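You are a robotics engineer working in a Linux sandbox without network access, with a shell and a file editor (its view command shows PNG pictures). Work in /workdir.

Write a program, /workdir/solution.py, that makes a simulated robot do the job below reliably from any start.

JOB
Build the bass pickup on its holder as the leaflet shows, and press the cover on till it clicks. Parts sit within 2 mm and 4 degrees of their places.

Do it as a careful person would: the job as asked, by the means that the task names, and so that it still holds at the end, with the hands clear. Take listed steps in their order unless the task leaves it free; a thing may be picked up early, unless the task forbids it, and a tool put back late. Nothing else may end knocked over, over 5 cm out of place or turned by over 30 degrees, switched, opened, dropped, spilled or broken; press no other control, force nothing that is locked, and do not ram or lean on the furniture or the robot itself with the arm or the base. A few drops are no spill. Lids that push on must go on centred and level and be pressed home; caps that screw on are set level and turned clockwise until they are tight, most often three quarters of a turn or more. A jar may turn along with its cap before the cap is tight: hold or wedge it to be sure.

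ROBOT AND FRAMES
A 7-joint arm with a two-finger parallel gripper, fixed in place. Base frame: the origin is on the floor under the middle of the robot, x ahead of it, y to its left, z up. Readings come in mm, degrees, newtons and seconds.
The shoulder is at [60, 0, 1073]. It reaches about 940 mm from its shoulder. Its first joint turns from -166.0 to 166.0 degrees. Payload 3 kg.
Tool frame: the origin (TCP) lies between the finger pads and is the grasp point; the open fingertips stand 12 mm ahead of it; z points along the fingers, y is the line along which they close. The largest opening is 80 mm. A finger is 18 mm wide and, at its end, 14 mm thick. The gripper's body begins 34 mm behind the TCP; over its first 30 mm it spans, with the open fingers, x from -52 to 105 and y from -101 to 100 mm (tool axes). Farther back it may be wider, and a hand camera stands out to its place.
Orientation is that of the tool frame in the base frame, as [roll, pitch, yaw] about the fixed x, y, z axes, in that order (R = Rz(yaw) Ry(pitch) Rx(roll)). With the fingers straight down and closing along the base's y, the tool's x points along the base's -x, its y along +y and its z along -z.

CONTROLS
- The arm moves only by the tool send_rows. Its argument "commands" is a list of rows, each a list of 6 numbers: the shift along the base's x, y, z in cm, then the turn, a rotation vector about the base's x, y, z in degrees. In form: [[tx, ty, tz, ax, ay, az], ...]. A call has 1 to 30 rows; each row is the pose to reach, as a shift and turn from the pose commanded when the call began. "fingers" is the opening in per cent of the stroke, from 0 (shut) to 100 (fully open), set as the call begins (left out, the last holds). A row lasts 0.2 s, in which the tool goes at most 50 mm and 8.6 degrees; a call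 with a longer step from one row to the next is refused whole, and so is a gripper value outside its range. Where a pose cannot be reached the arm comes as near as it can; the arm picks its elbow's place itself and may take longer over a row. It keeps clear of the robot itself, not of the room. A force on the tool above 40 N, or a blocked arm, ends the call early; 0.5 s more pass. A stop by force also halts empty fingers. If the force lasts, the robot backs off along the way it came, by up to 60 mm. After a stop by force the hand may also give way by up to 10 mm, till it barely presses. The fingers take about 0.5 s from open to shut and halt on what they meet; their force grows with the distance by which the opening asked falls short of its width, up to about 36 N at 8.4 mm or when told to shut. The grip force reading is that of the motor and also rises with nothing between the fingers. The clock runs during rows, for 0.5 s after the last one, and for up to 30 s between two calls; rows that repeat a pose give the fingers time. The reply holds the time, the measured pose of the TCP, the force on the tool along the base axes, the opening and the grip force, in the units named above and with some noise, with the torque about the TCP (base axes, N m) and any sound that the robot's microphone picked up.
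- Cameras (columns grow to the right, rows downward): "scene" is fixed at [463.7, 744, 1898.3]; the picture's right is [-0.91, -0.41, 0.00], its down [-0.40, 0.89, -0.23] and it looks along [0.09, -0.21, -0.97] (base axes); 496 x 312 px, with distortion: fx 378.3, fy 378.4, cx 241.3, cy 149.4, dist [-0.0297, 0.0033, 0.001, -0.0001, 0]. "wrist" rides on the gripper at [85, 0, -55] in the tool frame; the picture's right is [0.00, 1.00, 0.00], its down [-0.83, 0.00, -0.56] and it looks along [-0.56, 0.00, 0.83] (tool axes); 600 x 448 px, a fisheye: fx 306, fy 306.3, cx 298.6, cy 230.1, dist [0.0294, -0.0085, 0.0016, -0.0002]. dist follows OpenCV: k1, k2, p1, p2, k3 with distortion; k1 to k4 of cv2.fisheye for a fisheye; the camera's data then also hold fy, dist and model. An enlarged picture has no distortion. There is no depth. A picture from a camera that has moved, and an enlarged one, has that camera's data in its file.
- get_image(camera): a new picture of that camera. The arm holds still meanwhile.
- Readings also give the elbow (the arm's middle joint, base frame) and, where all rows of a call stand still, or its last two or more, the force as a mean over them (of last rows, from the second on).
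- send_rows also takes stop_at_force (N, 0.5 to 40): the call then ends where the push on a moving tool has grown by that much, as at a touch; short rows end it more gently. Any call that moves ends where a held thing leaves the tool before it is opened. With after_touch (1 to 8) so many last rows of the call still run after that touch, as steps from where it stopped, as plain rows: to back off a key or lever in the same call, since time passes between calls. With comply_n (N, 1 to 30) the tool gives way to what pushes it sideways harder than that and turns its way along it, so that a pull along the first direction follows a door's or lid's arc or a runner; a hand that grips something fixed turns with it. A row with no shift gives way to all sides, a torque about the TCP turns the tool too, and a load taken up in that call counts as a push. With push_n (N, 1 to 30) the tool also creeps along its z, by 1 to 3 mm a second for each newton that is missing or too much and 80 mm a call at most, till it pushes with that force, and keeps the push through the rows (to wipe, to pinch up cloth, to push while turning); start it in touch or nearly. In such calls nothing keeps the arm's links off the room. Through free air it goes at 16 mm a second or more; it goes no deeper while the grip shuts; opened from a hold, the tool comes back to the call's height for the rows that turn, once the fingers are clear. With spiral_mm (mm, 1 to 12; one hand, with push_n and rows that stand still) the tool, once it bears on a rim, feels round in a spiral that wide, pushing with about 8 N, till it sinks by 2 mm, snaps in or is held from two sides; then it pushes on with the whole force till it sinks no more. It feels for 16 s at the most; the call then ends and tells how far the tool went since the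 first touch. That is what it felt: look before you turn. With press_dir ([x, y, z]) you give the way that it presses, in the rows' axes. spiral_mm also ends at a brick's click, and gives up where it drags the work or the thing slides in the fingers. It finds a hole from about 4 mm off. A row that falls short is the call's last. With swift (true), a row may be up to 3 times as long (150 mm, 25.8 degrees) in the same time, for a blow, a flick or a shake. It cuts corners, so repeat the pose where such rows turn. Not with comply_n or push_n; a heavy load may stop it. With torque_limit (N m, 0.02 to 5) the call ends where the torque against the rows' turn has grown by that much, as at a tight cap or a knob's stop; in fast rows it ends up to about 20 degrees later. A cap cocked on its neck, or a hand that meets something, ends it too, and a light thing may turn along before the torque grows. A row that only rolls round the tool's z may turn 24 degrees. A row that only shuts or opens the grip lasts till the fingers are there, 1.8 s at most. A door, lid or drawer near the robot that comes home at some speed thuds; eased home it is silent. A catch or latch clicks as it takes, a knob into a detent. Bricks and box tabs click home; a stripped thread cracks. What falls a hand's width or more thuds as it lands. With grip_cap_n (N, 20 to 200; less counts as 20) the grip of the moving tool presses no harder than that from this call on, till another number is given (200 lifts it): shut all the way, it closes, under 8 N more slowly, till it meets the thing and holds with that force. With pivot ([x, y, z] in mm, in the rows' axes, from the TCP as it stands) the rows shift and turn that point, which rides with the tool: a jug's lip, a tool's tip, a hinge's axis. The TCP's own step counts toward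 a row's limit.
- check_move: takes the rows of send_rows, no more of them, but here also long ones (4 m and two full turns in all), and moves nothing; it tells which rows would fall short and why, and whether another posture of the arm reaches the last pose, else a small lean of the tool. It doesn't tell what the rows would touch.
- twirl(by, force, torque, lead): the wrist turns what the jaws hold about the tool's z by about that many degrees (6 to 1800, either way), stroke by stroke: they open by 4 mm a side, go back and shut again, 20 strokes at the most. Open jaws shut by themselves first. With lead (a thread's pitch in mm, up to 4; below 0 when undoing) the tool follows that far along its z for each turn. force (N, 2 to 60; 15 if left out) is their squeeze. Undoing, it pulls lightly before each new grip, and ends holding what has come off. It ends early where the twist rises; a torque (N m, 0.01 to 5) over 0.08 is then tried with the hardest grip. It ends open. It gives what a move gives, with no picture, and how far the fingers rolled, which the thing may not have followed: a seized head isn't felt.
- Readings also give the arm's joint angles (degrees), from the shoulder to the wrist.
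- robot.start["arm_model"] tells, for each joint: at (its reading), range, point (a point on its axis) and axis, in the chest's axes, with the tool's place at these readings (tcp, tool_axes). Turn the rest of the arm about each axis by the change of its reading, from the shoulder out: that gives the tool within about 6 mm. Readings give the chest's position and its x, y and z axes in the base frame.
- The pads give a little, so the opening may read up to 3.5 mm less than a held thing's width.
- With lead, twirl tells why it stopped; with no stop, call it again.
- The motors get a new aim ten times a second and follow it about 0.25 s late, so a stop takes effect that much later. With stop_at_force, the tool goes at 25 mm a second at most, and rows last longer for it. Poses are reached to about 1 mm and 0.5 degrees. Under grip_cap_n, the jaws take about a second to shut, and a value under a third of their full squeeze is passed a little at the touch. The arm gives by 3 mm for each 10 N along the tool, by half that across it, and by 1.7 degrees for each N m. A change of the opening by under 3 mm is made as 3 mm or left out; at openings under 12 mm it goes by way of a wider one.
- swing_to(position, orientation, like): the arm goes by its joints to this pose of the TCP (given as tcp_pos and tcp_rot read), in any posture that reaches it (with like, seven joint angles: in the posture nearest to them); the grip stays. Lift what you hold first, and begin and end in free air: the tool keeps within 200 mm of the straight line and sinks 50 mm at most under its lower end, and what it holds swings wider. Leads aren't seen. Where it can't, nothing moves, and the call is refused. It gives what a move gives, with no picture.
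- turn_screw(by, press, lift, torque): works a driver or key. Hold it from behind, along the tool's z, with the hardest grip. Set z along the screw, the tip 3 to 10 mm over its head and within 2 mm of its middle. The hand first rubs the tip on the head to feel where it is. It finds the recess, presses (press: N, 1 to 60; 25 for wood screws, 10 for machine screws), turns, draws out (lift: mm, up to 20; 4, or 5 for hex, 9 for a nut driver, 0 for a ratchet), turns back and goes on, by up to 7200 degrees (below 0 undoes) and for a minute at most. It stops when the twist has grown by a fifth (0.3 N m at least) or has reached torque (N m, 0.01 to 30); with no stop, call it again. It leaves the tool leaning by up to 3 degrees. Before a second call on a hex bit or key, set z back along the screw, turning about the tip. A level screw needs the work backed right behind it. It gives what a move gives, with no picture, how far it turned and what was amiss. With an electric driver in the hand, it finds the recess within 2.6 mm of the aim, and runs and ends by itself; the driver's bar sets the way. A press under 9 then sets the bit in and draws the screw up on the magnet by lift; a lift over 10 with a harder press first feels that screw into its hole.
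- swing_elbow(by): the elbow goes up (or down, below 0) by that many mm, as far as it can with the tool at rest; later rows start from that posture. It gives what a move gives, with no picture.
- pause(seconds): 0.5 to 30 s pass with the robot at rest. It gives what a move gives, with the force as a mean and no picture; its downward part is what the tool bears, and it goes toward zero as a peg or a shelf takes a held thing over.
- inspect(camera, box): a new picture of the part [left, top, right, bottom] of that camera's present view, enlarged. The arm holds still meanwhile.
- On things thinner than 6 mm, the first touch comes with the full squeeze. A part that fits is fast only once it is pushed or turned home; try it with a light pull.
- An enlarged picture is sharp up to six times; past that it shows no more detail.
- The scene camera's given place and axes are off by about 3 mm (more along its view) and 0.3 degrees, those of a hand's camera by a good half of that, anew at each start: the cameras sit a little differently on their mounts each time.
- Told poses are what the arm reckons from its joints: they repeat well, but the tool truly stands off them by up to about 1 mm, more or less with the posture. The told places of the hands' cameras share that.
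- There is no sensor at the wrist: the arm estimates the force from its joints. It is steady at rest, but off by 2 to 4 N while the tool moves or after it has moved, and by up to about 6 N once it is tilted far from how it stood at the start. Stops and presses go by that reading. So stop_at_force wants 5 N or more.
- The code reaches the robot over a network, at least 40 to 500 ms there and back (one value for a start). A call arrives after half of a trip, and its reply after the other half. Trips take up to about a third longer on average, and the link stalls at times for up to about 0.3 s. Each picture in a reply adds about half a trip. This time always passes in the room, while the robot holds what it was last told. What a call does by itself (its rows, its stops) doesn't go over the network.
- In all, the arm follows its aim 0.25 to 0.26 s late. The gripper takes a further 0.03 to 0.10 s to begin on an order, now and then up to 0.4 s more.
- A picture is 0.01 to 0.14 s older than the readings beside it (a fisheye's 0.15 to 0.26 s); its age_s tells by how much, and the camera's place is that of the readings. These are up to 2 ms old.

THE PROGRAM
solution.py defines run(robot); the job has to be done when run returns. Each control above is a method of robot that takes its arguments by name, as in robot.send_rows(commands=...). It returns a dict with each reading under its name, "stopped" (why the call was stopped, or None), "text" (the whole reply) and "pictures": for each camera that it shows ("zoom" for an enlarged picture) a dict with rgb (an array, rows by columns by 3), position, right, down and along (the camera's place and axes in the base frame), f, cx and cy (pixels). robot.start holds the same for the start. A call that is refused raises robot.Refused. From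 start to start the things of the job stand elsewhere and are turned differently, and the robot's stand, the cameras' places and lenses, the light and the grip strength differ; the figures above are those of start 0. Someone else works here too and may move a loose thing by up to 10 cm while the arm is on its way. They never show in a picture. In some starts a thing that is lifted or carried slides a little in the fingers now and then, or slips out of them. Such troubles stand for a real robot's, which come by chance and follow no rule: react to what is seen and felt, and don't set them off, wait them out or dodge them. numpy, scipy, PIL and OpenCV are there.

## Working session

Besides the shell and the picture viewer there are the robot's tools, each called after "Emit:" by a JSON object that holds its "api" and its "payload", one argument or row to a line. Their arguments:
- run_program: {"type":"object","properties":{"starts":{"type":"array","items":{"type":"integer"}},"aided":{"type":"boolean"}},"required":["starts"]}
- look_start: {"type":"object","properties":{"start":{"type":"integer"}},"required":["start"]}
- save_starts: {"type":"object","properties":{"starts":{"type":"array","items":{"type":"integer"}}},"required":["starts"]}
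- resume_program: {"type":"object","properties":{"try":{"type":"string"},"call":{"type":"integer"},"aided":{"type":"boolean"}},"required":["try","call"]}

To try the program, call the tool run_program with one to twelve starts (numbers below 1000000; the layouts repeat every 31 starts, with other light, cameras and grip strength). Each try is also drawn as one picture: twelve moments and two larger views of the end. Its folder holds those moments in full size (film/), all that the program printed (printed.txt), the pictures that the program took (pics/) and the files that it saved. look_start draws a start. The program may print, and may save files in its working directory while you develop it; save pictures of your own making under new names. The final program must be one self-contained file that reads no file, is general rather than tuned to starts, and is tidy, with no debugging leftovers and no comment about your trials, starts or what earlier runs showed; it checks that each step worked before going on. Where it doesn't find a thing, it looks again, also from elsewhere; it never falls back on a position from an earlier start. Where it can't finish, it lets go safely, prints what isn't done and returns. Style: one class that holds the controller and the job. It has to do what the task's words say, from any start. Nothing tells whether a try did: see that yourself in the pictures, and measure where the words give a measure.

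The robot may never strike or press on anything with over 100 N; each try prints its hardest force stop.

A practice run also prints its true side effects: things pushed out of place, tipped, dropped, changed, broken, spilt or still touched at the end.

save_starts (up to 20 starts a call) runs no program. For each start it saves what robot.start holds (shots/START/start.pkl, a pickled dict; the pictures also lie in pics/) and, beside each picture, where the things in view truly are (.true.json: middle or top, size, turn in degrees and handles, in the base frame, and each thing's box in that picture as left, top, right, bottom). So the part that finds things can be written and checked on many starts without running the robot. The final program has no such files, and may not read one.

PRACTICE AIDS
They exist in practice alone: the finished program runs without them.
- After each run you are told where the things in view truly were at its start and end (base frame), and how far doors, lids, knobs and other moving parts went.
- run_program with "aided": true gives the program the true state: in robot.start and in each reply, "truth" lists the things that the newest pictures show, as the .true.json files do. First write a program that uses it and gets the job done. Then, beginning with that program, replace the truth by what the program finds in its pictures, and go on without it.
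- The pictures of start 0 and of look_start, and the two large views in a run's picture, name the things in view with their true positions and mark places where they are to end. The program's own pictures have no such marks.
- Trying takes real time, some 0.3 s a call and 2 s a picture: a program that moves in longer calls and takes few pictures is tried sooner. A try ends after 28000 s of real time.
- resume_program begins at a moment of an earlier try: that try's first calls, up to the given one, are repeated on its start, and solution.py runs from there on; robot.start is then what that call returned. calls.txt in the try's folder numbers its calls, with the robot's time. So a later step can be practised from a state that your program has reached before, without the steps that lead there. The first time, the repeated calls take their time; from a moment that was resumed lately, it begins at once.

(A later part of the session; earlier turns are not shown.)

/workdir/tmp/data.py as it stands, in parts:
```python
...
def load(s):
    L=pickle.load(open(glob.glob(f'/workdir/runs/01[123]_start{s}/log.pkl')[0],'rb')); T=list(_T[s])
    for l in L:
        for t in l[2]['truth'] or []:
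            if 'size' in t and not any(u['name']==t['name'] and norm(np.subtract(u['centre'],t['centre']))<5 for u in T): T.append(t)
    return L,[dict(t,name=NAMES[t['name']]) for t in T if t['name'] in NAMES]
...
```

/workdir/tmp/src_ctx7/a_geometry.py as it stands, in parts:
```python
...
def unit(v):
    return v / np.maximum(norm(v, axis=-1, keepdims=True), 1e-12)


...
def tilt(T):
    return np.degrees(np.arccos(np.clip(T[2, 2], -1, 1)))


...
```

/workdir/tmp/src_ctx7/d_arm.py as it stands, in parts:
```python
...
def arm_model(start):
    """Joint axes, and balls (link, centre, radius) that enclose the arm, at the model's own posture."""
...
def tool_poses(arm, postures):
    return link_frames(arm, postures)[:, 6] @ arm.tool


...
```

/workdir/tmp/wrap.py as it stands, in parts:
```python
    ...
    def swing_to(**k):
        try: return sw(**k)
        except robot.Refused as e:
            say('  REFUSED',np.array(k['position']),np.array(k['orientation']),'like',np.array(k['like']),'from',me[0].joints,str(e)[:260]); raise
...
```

```bash
cd /workdir && cat > solution.py <<'E'
import numpy as np
def run(robot):
    s=robot.start; print(s['joint angles'], s['tcp_pos'], s['tcp_rot'])
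    def leaf():
        r=robot.get_image(camera='scene'); print([t['centre'] for t in r['truth'] if t['name']=='leaflet'], r['time_s'] if 'time_s' in r else '')
    leaf()
    from scipy.spatial.transform import Rotation as R
    o=(R.from_rotvec([180,0,0],degrees=True)*R.from_rotvec([0,52,0],degrees=True)).as_euler('xyz',degrees=True)
    r=robot.swing_to(position=[442.3,661.8,958.5],orientation=o.tolist(),like=[68,40,0,86,-66,53,-71]); print(r['text'][:700])
    leaf()
E
```

```text
(no output)
```

Emit:
{"api": "resume_program", "payload": {
  "try": "031_start194",
  "call": 254,
  "aided": true
}}

```text
start 194: the program ran to its end; ended at 514 s after 3 calls; force stops 0; side effects: pu pole2 is still touched; picture: runs/032_start194/film.png
truly, at the start (base frame, mm): pickup baseplate middle [377.0, 672.0, 913.0], turned -30.0 degrees; bar magnet middle [284.0, 597.0, 920.0], turned -90.0 degrees; wound coil middle [556.0, 663.0, 907.0], turned 18.0 degrees; pole piece middle [296.0, 536.0, 918.0], turned 114.0 degrees; pole piece middle [293.0, 443.0, 909.0], turned -145.0 degrees; pole piece middle [383.0, 543.0, 905.0], turned 91.0 degrees; pole piece middle [338.0, 545.0, 918.0], turned 16.0 degrees; pickup cover middle [640.0, 491.0, 912.0], turned -23.0 degrees; leaflet middle [458.0, 310.0, 1033.0], turned 180.0 degrees; pickup parts board middle [315.0, 562.0, 908.0], turned 180.0 degrees
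truly, at the end (base frame, mm): pickup baseplate middle [465.0, 562.0, 930.0], turned -180.0 degrees; wound coil middle [465.0, 562.0, 937.0], turned 0.0 degrees; pole piece middle [455.0, 562.0, 940.0], turned 82.0 degrees; pole piece middle [475.0, 562.0, 940.0], turned -40.0 degrees; pole piece middle [452.0, 662.0, 950.0], turned -164.0 degrees; pole piece middle [437.0, 562.0, 940.0], turned -13.0 degrees; pickup cover middle [640.0, 491.0, 912.0], turned -23.0 degrees; pickup parts board middle [315.0, 562.0, 908.0], turned 180.0 degrees; blue bar clamp handle middle [459.0, 709.0, 747.0], turned to -0.0 degrees (shut 0.0, open 360.0); blue bar clamp jaw middle [515.0, 709.0, 734.0], slid to 0.0 (shut 0.0, open 420.0); blue bar clamp pad middle [554.0, 709.0, 747.0], slid to -0.0 (shut 0.0, open 25.0); leaflet middle [452.0, 306.0, 1033.0], turned 177.0 degrees; grey bar clamp handle middle [439.0, 719.0, 608.0], turned to 0.0 degrees (shut 0.0, open 360.0); grey bar clamp pad middle [535.0, 719.0, 608.0], slid to 0.0 (shut 0.0, open 25.0); grey bar clamp jaw middle [495.0, 719.0, 594.0], slid to 0.0 (shut 0.0, open 420.0); blue bar clamp middle [640.0, 709.0, 734.0], turned 180.0 degrees
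truly, parts that move: blue bar clamp handle turns from 0 (shut) to 360 (open) degrees: -0 at the start, -0 to -0 on the way, -0 at the end; blue bar clamp jaw slides from 0 (shut) to 420 (open) mm: 0 at the start, 0 to 0 on the way, 0 at the end; blue bar clamp pad slides from 0 (shut) to 25 (open) mm: -0 at the start, -0 to -0 on the way, -0 at the end; grey bar clamp handle turns from 0 (shut) to 360 (open) degrees: 0 at the start, 0 to 0 on the way, 0 at the end; grey bar clamp pad slides from 0 (shut) to 25 (open) mm: 0 at the start, 0 to 0 on the way, 0 at the end; grey bar clamp jaw slides from 0 (shut) to 420 (open) mm: 0 at the start, 0 to 0 on the way, 0 at the end; outer handscrew handle turns from 0 (shut) to 360 (open) degrees: -0 at the start, -0 to -0 on the way, -0 at the end
[62.5, 16.2, 1.2, 116.4, -38.4, 41.0, 90.6] [376.5, 542.5, 970.0] [-180.0, 26.9, -178.9]
[[458.0, 310.0, 1033.0]] 
time_s: 513.2
tcp_pos: [442.3, 662.4, 958.5]
tcp_rot: [179.7, -51.9, -0.2]
force: [1.5, -0.2, -1.0]
ft_torque: [-0.01, -0.14, -0.01]
grip_width: 8.0
grip_force: 30.7
joint angles: [67.0, 39.8, 1.1, 85.4, -65.9, 54.0, -70.6]
elbow: [162.0, 244.9, 1263.0]
the forearm leant on something, up to 14 N
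chest position: [-0.0, -0.1, 1073.0]
chest axes: [[1.0, 0.0, 0.0], [0.0, 1.0, 0.0], [0.0, 0.0, 1.0]]
[[452.0, 306.0, 1033.0]]
```

View /workdir/runs/032_start194/film.png

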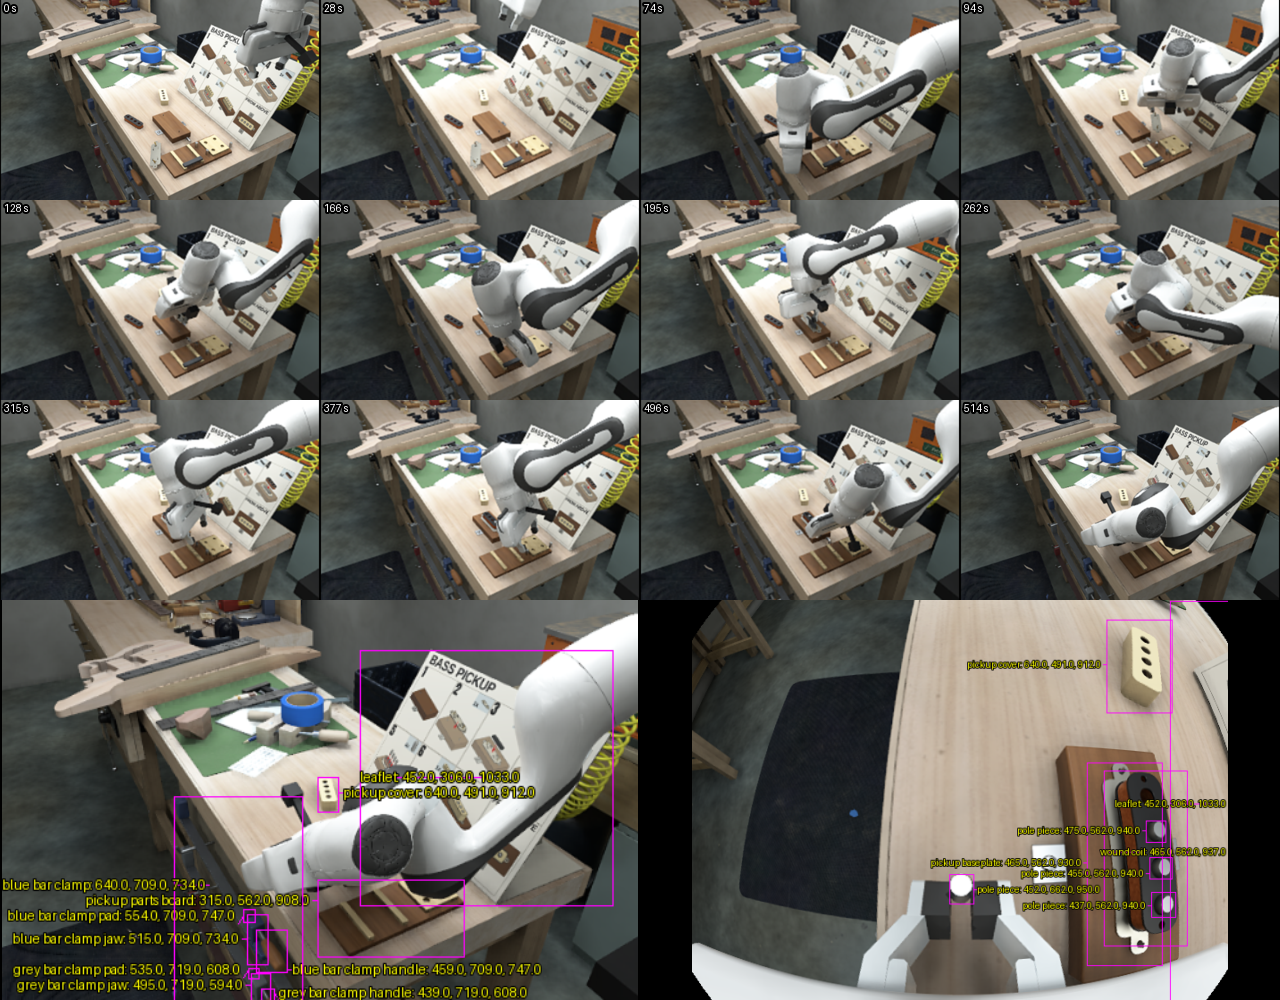

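```bash
cd /workdir && cat > solution.py <<'E'
import numpy as np,sys,glob
def run(robot):
    G={}; exec(''.join(open(f).read() for f in sorted(glob.glob('/workdir/src/*.py'))),G)
    arm=G['arm_model'](robot.start); R=G['Rotation']
    def go(q):
        T=G['tool_poses'](arm,np.array(q,float))[0]
        r=robot.swing_to(position=T[:3,3].tolist(),orientation=R.from_matrix(T[:3,:3]).as_euler('xyz',True).tolist(),like=q)
        print(r['time_s'],r['joint angles'],[l for l in r['text'].splitlines() if 'leant' in l])
    print(robot.start['joint angles'],robot.start['arm_model']['range'])
    go([62.5, 16.2, 1.2, 116.4, -38.4, 41.0, 90.6])
    go([68,40,0,86,-66,53,-71])
E
```

```text
(no output)
```

Emit:
{"api": "run_program", "payload": {
  "starts": [194],
  "aided": true
}}

```text
start 194: the program ran to its end; ended at 7 s after 2 calls; force stops 0; side effects: none; picture: runs/033_start194/film.png
truly, at the start (base frame, mm): pickup baseplate middle [377.0, 672.0, 913.0], turned -30.0 degrees; bar magnet middle [284.0, 597.0, 920.0], turned -90.0 degrees; wound coil middle [556.0, 663.0, 907.0], turned 18.0 degrees; pole piece middle [296.0, 536.0, 918.0], turned 114.0 degrees; pole piece middle [293.0, 443.0, 909.0], turned -145.0 degrees; pole piece middle [383.0, 543.0, 905.0], turned 91.0 degrees; pole piece middle [338.0, 545.0, 918.0], turned 16.0 degrees; pickup cover middle [640.0, 491.0, 912.0], turned -23.0 degrees; leaflet middle [458.0, 310.0, 1033.0], turned 180.0 degrees; pickup parts board middle [315.0, 562.0, 908.0], turned 180.0 degrees
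truly, at the end (base frame, mm): pickup baseplate middle [377.0, 672.0, 913.0], turned -30.0 degrees; bar magnet middle [284.0, 597.0, 920.0], turned -90.0 degrees; wound coil middle [556.0, 663.0, 907.0], turned 18.0 degrees; pole piece middle [296.0, 536.0, 918.0], turned 114.0 degrees; pole piece middle [338.0, 545.0, 918.0], turned 16.0 degrees; pickup cover middle [640.0, 491.0, 912.0], turned -23.0 degrees; pickup parts board middle [315.0, 562.0, 908.0], turned 180.0 degrees; blue bar clamp handle middle [459.0, 709.0, 747.0], turned to -0.0 degrees (shut 0.0, open 360.0); blue bar clamp jaw middle [515.0, 709.0, 734.0], slid to 0.0 (shut 0.0, open 420.0); blue bar clamp pad middle [554.0, 709.0, 747.0], slid to -0.0 (shut 0.0, open 25.0); leaflet middle [458.0, 310.0, 1033.0], turned 180.0 degrees; grey bar clamp handle middle [439.0, 719.0, 608.0], turned to 0.0 degrees (shut 0.0, open 360.0); grey bar clamp pad middle [535.0, 719.0, 608.0], slid to 0.0 (shut 0.0, open 25.0); grey bar clamp jaw middle [495.0, 719.0, 594.0], slid to 0.0 (shut 0.0, open 420.0); blue bar clamp middle [640.0, 709.0, 734.0], turned 180.0 degrees; fret spacing card middle [849.0, 551.0, 902.0], turned 118.0 degrees
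truly, parts that move: blue bar clamp handle turns from 0 (shut) to 360 (open) degrees: -0 at the start, -0 to -0 on the way, -0 at the end; blue bar clamp jaw slides from 0 (shut) to 420 (open) mm: 0 at the start, 0 to 0 on the way, 0 at the end; blue bar clamp pad slides from 0 (shut) to 25 (open) mm: -0 at the start, -0 to -0 on the way, -0 at the end; grey bar clamp handle turns from 0 (shut) to 360 (open) degrees: 0 at the start, 0 to 0 on the way, 0 at the end; grey bar clamp jaw slides from 0 (shut) to 420 (open) mm: 0 at the start, 0 to 0 on the way, 0 at the end; grey bar clamp pad slides from 0 (shut) to 25 (open) mm: 0 at the start, 0 to 0 on the way, 0 at the end
[64.5, -18.5, 1.8, 120.1, 0.6, 78.4, 66.1] [[-164.0, 164.0], [-99.0, 99.0], [-164.0, 164.0], [6.0, 174.0], [-164.0, 164.0], [-33.0, 179.0], [-209.0, 119.0]]
2.1 [63.0, 16.3, 0.6, 116.2, -37.9, 41.3, 90.3] []
6.8 [66.1, 40.0, 2.5, 85.9, -67.4, 53.9, -70.6] []
```

View /workdir/runs/033_start194/film.png

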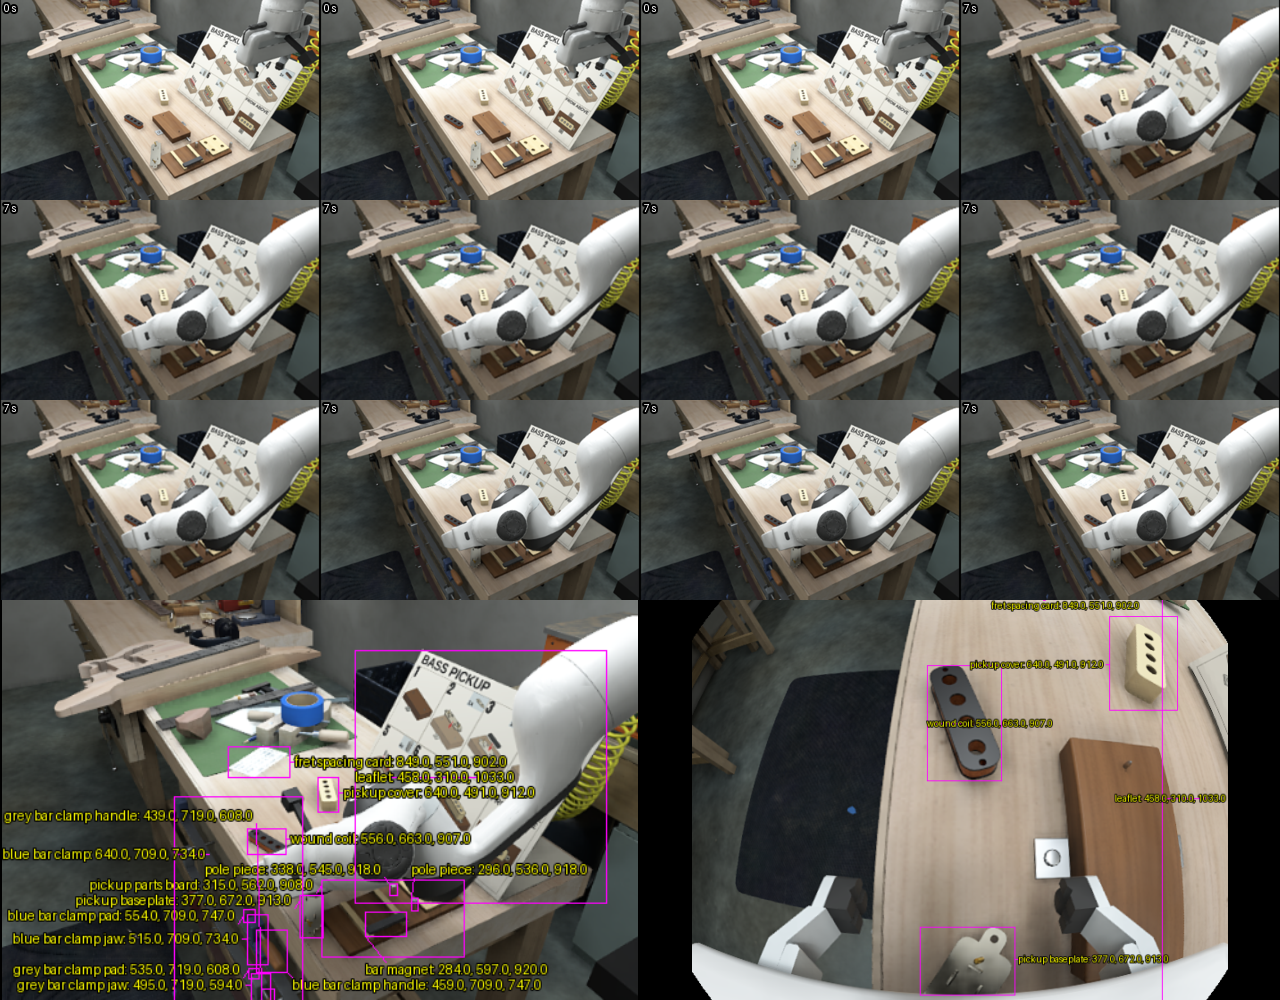

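```bash
cd /workdir/runs && tail -5 032_start194/calls.txt; ls 033_start194/film
```

```text
253 506.0 s send_rows
254 507.4 s send_rows
255 507.6 s get_image
256 513.2 s swing_to
257 513.5 s get_image
00_0s.png
01_0s.png
02_0s.png
03_7s.png
04_7s.png
05_7s.png
06_7s.png
07_7s.png
08_7s.png
09_7s.png
10_7s.png
11_7s.png
```

```bash
cd /workdir && cat > solution.py <<'E'
import numpy as np,sys,glob,pickle
def run(robot):
    G={}; exec(''.join(open(f).read() for f in sorted(glob.glob('/workdir/src/*.py'))),G)
    arm=G['arm_model'](robot.start); R=G['Rotation']; last=[robot.start]; L=[]
    def go(q):
        T=G['tool_poses'](arm,np.array(q,float))[0]
        try: r=robot.swing_to(position=T[:3,3].tolist(),orientation=R.from_matrix(T[:3,:3]).as_euler('xyz',True).tolist(),like=[float(x) for x in q])
        except robot.Refused as e: L.append((last[0]['joint angles'],q,None,str(e))); return
        L.append((last[0]['joint angles'],q,r['joint angles'],r['time_s']-last[0]['time_s'])); last[0]=r
    for j6 in (70,55,45,40,35,30,20):
        go([60,-15,0,90,0,j6,90]); go([60,-15,0,90,0,j6,-70]);go([60,-15,0,90,0,j6,-200]); go([60,-15,0,90,0,j6,90])
    rng=np.random.default_rng(0)
    for k in range(120):
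        go([rng.uniform(40,90),rng.uniform(-25,-5),rng.uniform(-40,40),rng.uniform(60,100),rng.uniform(-90,90),rng.uniform(25,100),rng.uniform(-190,100)])
    pickle.dump(L,open('sw.pkl','wb'))
E
```

```text
(no output)
```

Emit:
{"api": "run_program", "payload": {
  "starts": [194],
  "aided": true
}}

```text
start 194: the program ran to its end; ended at 438 s after 148 calls; force stops 0; side effects: none; picture: runs/034_start194/film.png
truly, at the start (base frame, mm): pickup baseplate middle [377.0, 672.0, 913.0], turned -30.0 degrees; bar magnet middle [284.0, 597.0, 920.0], turned -90.0 degrees; wound coil middle [556.0, 663.0, 907.0], turned 18.0 degrees; pole piece middle [296.0, 536.0, 918.0], turned 114.0 degrees; pole piece middle [293.0, 443.0, 909.0], turned -145.0 degrees; pole piece middle [383.0, 543.0, 905.0], turned 91.0 degrees; pole piece middle [338.0, 545.0, 918.0], turned 16.0 degrees; pickup cover middle [640.0, 491.0, 912.0], turned -23.0 degrees; leaflet middle [458.0, 310.0, 1033.0], turned 180.0 degrees; pickup parts board middle [315.0, 562.0, 908.0], turned 180.0 degrees
truly, at the end (base frame, mm): pickup baseplate middle [377.0, 672.0, 913.0], turned -30.0 degrees; bar magnet middle [284.0, 597.0, 920.0], turned -90.0 degrees; wound coil middle [556.0, 663.0, 907.0], turned 18.0 degrees; pole piece middle [296.0, 536.0, 918.0], turned 114.0 degrees; pole piece middle [293.0, 443.0, 909.0], turned -145.0 degrees; pole piece middle [383.0, 543.0, 905.0], turned 91.0 degrees; pole piece middle [338.0, 545.0, 918.0], turned 16.0 degrees; pickup cover middle [640.0, 491.0, 912.0], turned -23.0 degrees
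```

```bash
cd /workdir/tmp && cat > t16.py <<'E'
from show import *
np.set_printoptions(precision=0,suppress=True,linewidth=200)
L=pickle.load(open('/workdir/runs/034_start194/sw.pkl','rb'))
for a,q,b,t in L[:28]:
    print(np.array(a)[4:],np.array(q)[4:],b and np.array(b)-q,t if b is None else round(t,2))
import matplotlib; matplotlib.use('Agg'); import matplotlib.pyplot as plt
X=np.array([(abs(np.subtract(b,a)).max(),t,min(a[5],b[5])) for a,q,b,t in L if b]); plt.scatter(X[:,0],X[:,1],c=X[:,2]); plt.colorbar(); plt.savefig('a.png',dpi=80)
print(sum(b is None for a,q,b,t in L))
E
python t16.py
```

```text
[ 1. 78. 66.] [ 0 70 90] [-5.  0.  4. -0.  2.  0. -1.] 1.9
[ 2. 70. 89.] [  0  70 -70] [ 2.  0. -1. -0. -0.  0.  0.] 4.7
[ -0.  70. -70.] [   0   70 -200] [ 2. -0. -2.  0. -1. -0.  0.] 4.0
[  -1.   70. -200.] [ 0 70 90] [-4.  0.  3. -0.  1.  0. -1.] 7.8
[ 1. 70. 89.] [ 0 55 90] [-5.  0.  4.  0.  2. -0. -1.] 1.2
[ 2. 55. 89.] [  0  55 -70] [ 0.  0. -0.  0. -0.  0.  0.] 4.7
[ -0.  55. -70.] [   0   55 -200] [ 2. -0. -2.  0. -1. -0.  0.] 4.0
[  -1.   55. -200.] [ 0 55 90] [-4. -0.  3.  0.  1.  0. -1.] 7.7
[ 1. 55. 89.] [ 0 45 90] [-4. -0.  4.  0.  2.  0. -1.] 1.1
[ 2. 45. 89.] [  0  45 -70] [ 1.  0. -1. -0. -0.  0.  0.] 4.7
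[ -0.  45. -70.] [   0   45 -200] [ 0.  0. -0. -0. -0.  0.  0.] 4.0
[  -0.   45. -200.] [ 0 45 90] [-5. -0.  4.  0.  2. -0. -1.] 7.6
[ 2. 45. 89.] [ 0 40 90] [-5.  0.  4. -0.  2.  0. -1.] 1.1
[ 2. 40. 89.] [  0  40 -70] [ 1. -0. -1.  0. -0. -0.  0.] 4.6
[ -0.  40. -70.] [   0   40 -200] [-0. -0.  0.  0.  1. -0. -0.] 4.2
[   1.   40. -200.] [ 0 40 90] [-5. -0.  4.  0.  2. -0. -1.] 7.7
[ 2. 40. 89.] [ 0 35 90] [-5. -0.  4.  0.  3.  0. -2.] 1.1
[ 3. 35. 88.] [  0  35 -70] [ 2.  0. -2.  0. -1.  0.  0.] 4.7
[ -1.  35. -70.] [   0   35 -200] [ 0. -0. -0.  0.  0. -0.  0.] 4.0
[   0.   35. -200.] [ 0 35 90] [-4.  0.  3. -0.  2.  0. -1.] 7.7
[ 2. 35. 89.] [ 0 30 90] [-4.  0.  3. -0.  2.  0. -2.] 1.1
[ 2. 30. 88.] [  0  30 -70] [ 1. -0. -1.  0. -0. -0.  0.] 4.6
[ -0.  30. -70.] [   0   30 -200] [ 2.  0. -1.  0. -1. -0.  1.] 4.0
[  -1.   30. -199.] [ 0 30 90] [-3.  0.  3.  0.  2.  0. -1.] 7.7
[ 2. 30. 89.] [ 0 20 90] [-4.  0.  3. -0.  3.  0. -2.] 1.2
[ 3. 20. 88.] [  0  20 -70] [ 2. -0. -2.  0. -2. -0.  1.] 4.8
[ -2.  20. -69.] [   0   20 -200] [ 1.  0. -1.  0. -1. -0.  1.] 3.9
[  -1.   20. -199.] [ 0 20 90] [-3.  0.  2. -0.  2.  0. -2.] 7.7Traceback (most recent call last):
  File "/workdir/tmp/t16.py", line 6, in <module>
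    import matplotlib; matplotlib.use('Agg'); import matplotlib.pyplot as plt
    ^^^^^^^^^^^^^^^^^
ModuleNotFoundError: No module named 'matplotlib'
```

```bash
cd /workdir/tmp && cat > t16.py <<'E'
from show import *
np.set_printoptions(precision=0,suppress=True,linewidth=200)
L=pickle.load(open('/workdir/runs/034_start194/sw.pkl','rb'))
X=np.array([(abs(np.subtract(b,a)).max(),t) for a,q,b,t in L if b]); c=np.polyfit(*X.T,1); r=X[:,1]-np.polyval(c,X[:,0])
print(list(c),np.sort(r).round(2).tolist()[::10],np.sort(r).round(2).tolist()[-8:],sum(b is None for a,q,b,t in L))
E
python t16.py
cat > t17.py <<'E'
# swing durations in past runs vs joint deltas
import re,glob,numpy as np
for p in sorted(glob.glob('/workdir/runs/031*/log.txt')):
    calls=[l.split() for l in open(p.replace('log.txt','calls.txt'))]; calls=[c for c in calls if len(c)==4]
    sw=[(float(b[1])-float(a[1]),float(b[1]),a[3]) for a,b in zip(calls,calls[1:]) if b[3]=='swing_to']
    print(p,len(sw),sum('  swing [' in l for l in open(p)))
E
python t17.py
```

```text
[np.float64(0.02269861380178023), np.float64(1.2111379516356695)] [-0.36, -0.26, -0.22, -0.19, -0.17, -0.15, -0.11, -0.06, -0.0, 0.06, 0.41, 0.72] [0.72, 0.72, 0.76, 0.84, 0.87, 0.89, 0.89, 1.02] 31
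/workdir/runs/031_start186/log.txt 73 73
/workdir/runs/031_start194/log.txt 45 48
/workdir/runs/031_start205/log.txt 50 50
```

```bash
cd /workdir && python - <<'E'
import pickle,collections
L=pickle.load(open('/workdir/runs/034_start194/sw.pkl','rb'))
print(collections.Counter(t for a,q,b,t in L if b is None))
E
cat > solution.py <<'E'
import numpy as np,sys,glob,pickle
def run(robot):
    G={}; exec(''.join(open(f).read() for f in sorted(glob.glob('/workdir/src/*.py'))),G)
    arm=G['arm_model'](pickle.load(open('/workdir/runs/031_start194/log.pkl','rb'))['start']); R=G['Rotation']; last=[robot.pause(seconds=0.5)]
    def go(q):
        T=G['tool_poses'](arm,np.array(q,float))[0]
        r=robot.swing_to(position=T[:3,3].tolist(),orientation=R.from_matrix(T[:3,:3]).as_euler('xyz',True).tolist(),like=[float(x) for x in q])
        print(round(r['time_s']-last[0]['time_s'],1),np.round(r['joint angles']).astype(int),[l for l in r['text'].splitlines() if 'leant' in l]); last[0]=r
    a,b=np.array([62.5, 16.2, 1.2, 116.4, -38.4, 41.0, 90.6]),np.array([68,40,0,86,-66,53,-71])
    for q in np.linspace(a,b,5)[1:]: go(q)
    go(a); go(b); go(a)
    o=(R.from_rotvec([180,0,0],degrees=True)*R.from_rotvec([0,52,0],degrees=True)).as_euler('xyz',degrees=True)
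    r=robot.swing_to(position=[442.3,661.8,958.5],orientation=o.tolist(),like=[68,40,0,86,-66,53,-71]); print(round(r['time_s']-last[0]['time_s'],1),[l for l in r['text'].splitlines() if 'leant' in l])
E
```

```text
Counter({'it found no way there; nothing moved': 31})
```

Emit:
{"api": "resume_program", "payload": {
  "try": "031_start194",
  "call": 254,
  "aided": true
}}

```text
start 194: the program ran to its end; ended at 538 s after 9 calls; force stops 0; side effects: pu pole2 is still touched; picture: runs/035_start194/film.png
truly, at the start (base frame, mm): pickup baseplate middle [377.0, 672.0, 913.0], turned -30.0 degrees; bar magnet middle [284.0, 597.0, 920.0], turned -90.0 degrees; wound coil middle [556.0, 663.0, 907.0], turned 18.0 degrees; pole piece middle [296.0, 536.0, 918.0], turned 114.0 degrees; pole piece middle [293.0, 443.0, 909.0], turned -145.0 degrees; pole piece middle [383.0, 543.0, 905.0], turned 91.0 degrees; pole piece middle [338.0, 545.0, 918.0], turned 16.0 degrees; pickup cover middle [640.0, 491.0, 912.0], turned -23.0 degrees; leaflet middle [458.0, 310.0, 1033.0], turned 180.0 degrees; pickup parts board middle [315.0, 562.0, 908.0], turned 180.0 degrees
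truly, at the end (base frame, mm): pickup baseplate middle [465.0, 562.0, 930.0], turned -180.0 degrees; wound coil middle [465.0, 562.0, 937.0], turned 0.0 degrees; pole piece middle [455.0, 562.0, 940.0], turned 82.0 degrees; pole piece middle [475.0, 562.0, 940.0], turned -40.0 degrees; pole piece middle [452.0, 662.0, 949.0], turned -165.0 degrees; pole piece middle [437.0, 562.0, 940.0], turned -13.0 degrees; pickup cover middle [640.0, 491.0, 912.0], turned -23.0 degrees; pickup parts board middle [315.0, 562.0, 908.0], turned 180.0 degrees; blue bar clamp handle middle [459.0, 709.0, 747.0], turned to -0.0 degrees (shut 0.0, open 360.0); blue bar clamp jaw middle [515.0, 709.0, 734.0], slid to 0.0 (shut 0.0, open 420.0); blue bar clamp pad middle [554.0, 709.0, 747.0], slid to -0.0 (shut 0.0, open 25.0); leaflet middle [460.0, 305.0, 1033.0], turned 178.0 degrees; grey bar clamp handle middle [439.0, 719.0, 608.0], turned to 0.0 degrees (shut 0.0, open 360.0); grey bar clamp pad middle [535.0, 719.0, 608.0], slid to 0.0 (shut 0.0, open 25.0); grey bar clamp jaw middle [495.0, 719.0, 594.0], slid to 0.0 (shut 0.0, open 420.0); blue bar clamp middle [640.0, 709.0, 734.0], turned 180.0 degrees
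truly, parts that move: blue bar clamp handle turns from 0 (shut) to 360 (open) degrees: -0 at the start, -0 to -0 on the way, -0 at the end; blue bar clamp jaw slides from 0 (shut) to 420 (open) mm: 0 at the start, 0 to 0 on the way, 0 at the end; blue bar clamp pad slides from 0 (shut) to 25 (open) mm: -0 at the start, -0 to -0 on the way, -0 at the end; grey bar clamp handle turns from 0 (shut) to 360 (open) degrees: 0 at the start, 0 to 0 on the way, 0 at the end; grey bar clamp jaw slides from 0 (shut) to 420 (open) mm: 0 at the start, 0 to 0 on the way, 0 at the end; grey bar clamp pad slides from 0 (shut) to 25 (open) mm: 0 at the start, 0 to 0 on the way, 0 at the end
1.9 [ 64  22   1 109 -46  44  51] []
1.8 [ 64  28   2 101 -53  47  10] []
1.9 [ 66  34   2  94 -60  50 -30] []
1.9 [ 68  40   1  86 -67  53 -71] []
5.2 [ 65  16  -1 117 -38  40  90] []
5.3 [ 67  40   2  86 -67  54 -70] ['the forearm leant on something, up to 12 N']
5.2 [ 64  16   0 116 -38  41  90] ['the forearm leant on something, up to 9 N']
5.3 []
```

```bash
cd /workdir/tmp && cat > t16.py <<'E'
from show import *
np.set_printoptions(precision=0,suppress=True,linewidth=200)
L=pickle.load(open('/workdir/runs/034_start194/sw.pkl','rb')); arm=arm_model(pickle.load(open('/workdir/runs/031_start194/log.pkl','rb'))['start'])
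rows=[]
for a,q,b,t in L[28:]:
    Ts=tool_poses(arm,np.linspace(a,q,30)); P=Ts[:,:3,3]; u=unit(P[-1]-P[0]); dev=norm((P-P[0])-np.outer((P-P[0])@u,u),axis=1).max(); sink=min(P[0,2],P[-1,2])-P[:,2].min()
    tl=np.array([180-tilt(T) for T in Ts])
    rows.append((b is None, np.nan if b is None else t-1-0.0231*abs(np.subtract(b,a)).max(), dev,sink,tl.max()-max(tl[0],tl[-1]),abs(np.subtract(q,a)).max(),np.array(q),b and abs(np.subtract(b,q)).max()))
for r in [r for r in rows if r[0]][:31]: print('REF dev %.0f sink %.0f tilt %.0f d %.0f'%r[2:6],r[6])
for r in sorted([r for r in rows if not r[0]],key=lambda r:-r[1])[:14]: print('extra %.1f dev %.0f sink %.0f tilt %.0f d %.0f'%r[1:6],r[6],'off %.0f'%r[7])
E
python t16.py
```

```text
REF dev 155 sink 54 tilt 0 d 166 [  76.  -14.   35.   93.  -90.   89. -180.]
REF dev 94 sink 0 tilt 0 d 167 [  76.  -21.   29.   82.  -36.   57. -182.]
REF dev 145 sink 46 tilt 0 d 152 [ 88. -25.  29.  99.  82.  36.  92.]
REF dev 18 sink 0 tilt 0 d 94 [  68.  -13.   28.   66.  -17.   93. -178.]
REF dev 109 sink 0 tilt 0 d 82 [ 81. -17.  26.  60. -24.  31.  -1.]
REF dev 67 sink 0 tilt 0 d 67 [ 54. -11.  36.  65.  66.  29. -80.]
REF dev 54 sink 0 tilt 0 d 143 [ 61. -15.  38.  91. -34.  45.  60.]
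REF dev 59 sink 0 tilt 0 d 200 [  81.  -12.   37.   97.   45.   90. -118.]
REF dev 3 sink 0 tilt 0 d 29 [ 63. -15.  23.  64.  14.  40.  44.]
REF dev 71 sink 0 tilt 0 d 242 [ 75.  -9.  39.  94. -14.  98.  92.]
REF dev 42 sink 0 tilt 0 d 45 [  65.  -10.   33.   79.   65.   78. -105.]
REF dev 104 sink 63 tilt 0 d 123 [ 85. -23.  16.  73. -58.  76. -85.]
REF dev 31 sink 0 tilt 0 d 45 [ 60. -20.  20.  86.  41.  31. -88.]
REF dev 44 sink 0 tilt 0 d 96 [ 75.  -7.  26.  67.  45.  32. -67.]
REF dev 110 sink 0 tilt 0 d 122 [ 60. -21.  35.  64. -89.  49.  97.]
REF dev 22 sink 0 tilt 0 d 91 [ 66. -20.  22.  67.  14.  65.   5.]
REF dev 140 sink 0 tilt 0 d 88 [  89.  -16.   27.   63.   68.   96. -114.]
REF dev 121 sink 0 tilt 0 d 89 [ 51. -19.  34.  77. -21.  71.   3.]
REF dev 5 sink 0 tilt 0 d 181 [ 44. -19.  34.  79.  71.  59.  29.]
REF dev 98 sink 0 tilt 0 d 57 [ 63. -21.  21.  65. -45.  85. -59.]
REF dev 215 sink 0 tilt 0 d 59 [ 84. -13.  23.  67. -33.  53. -47.]
REF dev 43 sink 0 tilt 0 d 150 [  64.   -9.  -26.   94.   70.   31. -187.]
REF dev 239 sink 0 tilt 0 d 115 [  55.  -17.   38.   63.   51.   61. -152.]
REF dev 47 sink 0 tilt 0 d 106 [ 77.  -8.  31.  80. -62.  42. -58.]
REF dev 96 sink 0 tilt 0 d 146 [ 82. -25.  17.  76.  -0.  40.  80.]
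REF dev 118 sink 0 tilt 0 d 116 [  88.  -11.   33.   98.   54.   34. -154.]
REF dev 16 sink 0 tilt 0 d 245 [ 66. -17.  23.  79.  42.  67.  94.]
REF dev 22 sink 0 tilt 0 d 125 [ 61.  -5.  -7.  67.  51.  45. -26.]
REF dev 200 sink 0 tilt 0 d 120 [ 55. -13. -12.  89.  17.  41. -13.]
REF dev 235 sink 0 tilt 0 d 214 [ 54. -17.  35.  74. -12.  47.  93.]
REF dev 20 sink 0 tilt 0 d 38 [  47.  -22.   33.   76.   58.   92. -124.]
extra 1.2 dev 51 sink 0 tilt 0 d 65 [ 53.  -8. -26.  83.  83.  79.  94.] off 4
extra 1.1 dev 22 sink 0 tilt 0 d 31 [ 58. -17. -21.  72. -14.  97. -57.] off 1
extra 1.1 dev 161 sink 0 tilt 0 d 66 [  73.  -23.    7.   89.   53.   69. -152.] off 0
extra 1.1 dev 67 sink 0 tilt 0 d 32 [ 64.  -5. -25.  99.  54.  61.  46.] off 4
extra 1.0 dev 52 sink 5 tilt 0 d 148 [ 84. -15. -12. 100. -33.  39.  65.] off 67
extra 0.9 dev 96 sink 0 tilt 0 d 45 [ 69. -24.  17.  83.  59.  65.  46.] off 1
extra 0.9 dev 48 sink 0 tilt 0 d 171 [ 64. -11. -15.  96. -42.  25.  19.] off 5
extra 0.9 dev 170 sink 134 tilt 1 d 164 [ 81. -21. -34.  82. -55.  30.  34.] off 5
extra 0.8 dev 11 sink 0 tilt 0 d 70 [ 81. -17. -16.  71. -25.  68. -37.] off 3
extra 0.7 dev 120 sink 0 tilt 0 d 50 [ 81. -17.  -3.  93.  33.  88.  30.] off 0
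extra 0.7 dev 85 sink 70 tilt 0 d 133 [ 50. -12.  23.  84. -56.  34. -43.] off 107
extra 0.7 dev 3 sink 0 tilt 0 d 46 [  54.  -10.    5.   96.   -9.   55. -101.] off 1
extra 0.7 dev 138 sink 0 tilt 0 d 141 [ 70. -12.  33.  63.  60.  54. -96.] off 4
extra 0.7 dev 25 sink 0 tilt 0 d 29 [  79.   -8.  -15.   80.   17.   79. -147.] off 2
```

```bash
cd /workdir/tmp && cat > t17.py <<'E'
import re,glob,numpy as np
np.set_printoptions(precision=0,suppress=True,linewidth=200)
Q=[]
for p in sorted(glob.glob('/workdir/runs/02[5-9]*/log.txt')+glob.glob('/workdir/runs/031*/log.txt')):
    for l in open(p):
        m=re.search(r'swing \[.*?\] \[(.*?)\] off \[(.*?)\] room \[(.*?)\]',l)
        if m:
            q,o,r=(np.array(g.split(),float) for g in m.groups()); Q.append(np.r_[q,o,r])
            if abs(o).max()>7: print(p.split('/')[-2],l.split()[0],q,o,r)
Q=np.array(Q); print(len(Q)); print(np.percentile(Q,[0,1,10,50,90,99,100],axis=0))
for s in sorted(set((Q[:,2]/10).round()*10)): m=(Q[:,2]/10).round()*10==s; print(s,m.sum(),'off3 %.1f +- %.1f'%(Q[m,8].mean(),Q[m,8].std()),end='; ')
E
python t17.py
```

```text
028_start113 413 [  58.   -3.    0.  137.  -28.   38. -102.] [-8.  8.] [50. 50.]
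028_start113 416 [  61.    4.    0.  128.  -27.   41. -100.] [-10.  10.] [50. 50.]
028_start121 100 [ 135.   63.  -87.  104.   45.   77. -102.] [-9. 22.] [50. 50.]
028_start121 100 [ 135.   63.  -87.  104.   45.   77. -102.] [-9. 22.] [50. 50.]
028_start121 100 [ 135.   63.  -87.  104.   45.   77. -102.] [-9. 22.] [50. 50.]
029_start160 4 [43.  4.  0. 81. 20. 96. 90.] [ 11. -12.] [50. 50.]
029_start160 413 [ 133.  -16.  -68.  101.  -12.   66. -189.] [ 9. -4.] [50. 50.]
029_start171 106 [ 80.  -2.   0. 135. -27.  49. -74.] [-10.  10.] [50. 50.]
029_start173 73 [ 59.  -4.   0. 139. -28.  52. -91.] [-8.  8.] [50. 50.]
031_start194 275 [ 131.   68.  -88.  109.   59.   59. -151.] [-6. 16.] [50. 50.]
919
[[ -23.  -29.  -89.   40.  -81.   13. -195.  -10.  -12.    6.    4.]
 [   6.  -13.  -87.   46.  -68.   29. -194.   -6.   -4.   16.   16.]
 [  34.   10.  -68.   68.  -35.   41. -169.   -3.   -1.   38.   38.]
 [  55.   30.    0.   91.  -11.   59.  -85.   -1.    1.   50.   50.]
 [  91.   51.    0.  119.   44.   84.   87.    1.    3.   50.   50.]
 [ 133.   81.   68.  140.   73.   99.  105.    3.    7.   50.   50.]
 [ 139.   90.   87.  156.   98.  118.  105.   11.   22.   50.   50.]]
-90.0 28 off3 2.0 +- 7.7; -80.0 39 off3 -0.5 +- 2.1; -70.0 28 off3 0.3 +- 1.3; -60.0 22 off3 -0.1 +- 2.4; -50.0 3 off3 -1.0 +- 2.2; -40.0 30 off3 0.0 +- 2.4; -30.0 6 off3 0.0 +- 1.9; -20.0 53 off3 -0.3 +- 1.9; -10.0 3 off3 1.0 +- 1.6; 0.0 641 off3 1.4 +- 1.9; 10.0 2 off3 1.5 +- 0.5; 20.0 30 off3 1.6 +- 1.4; 40.0 7 off3 2.3 +- 0.7; 60.0 14 off3 2.2 +- 0.9; 70.0 6 off3 1.8 +- 0.4; 80.0 3 off3 3.3 +- 0.9; 90.0 4 off3 3.2 +- 0.4; 
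```

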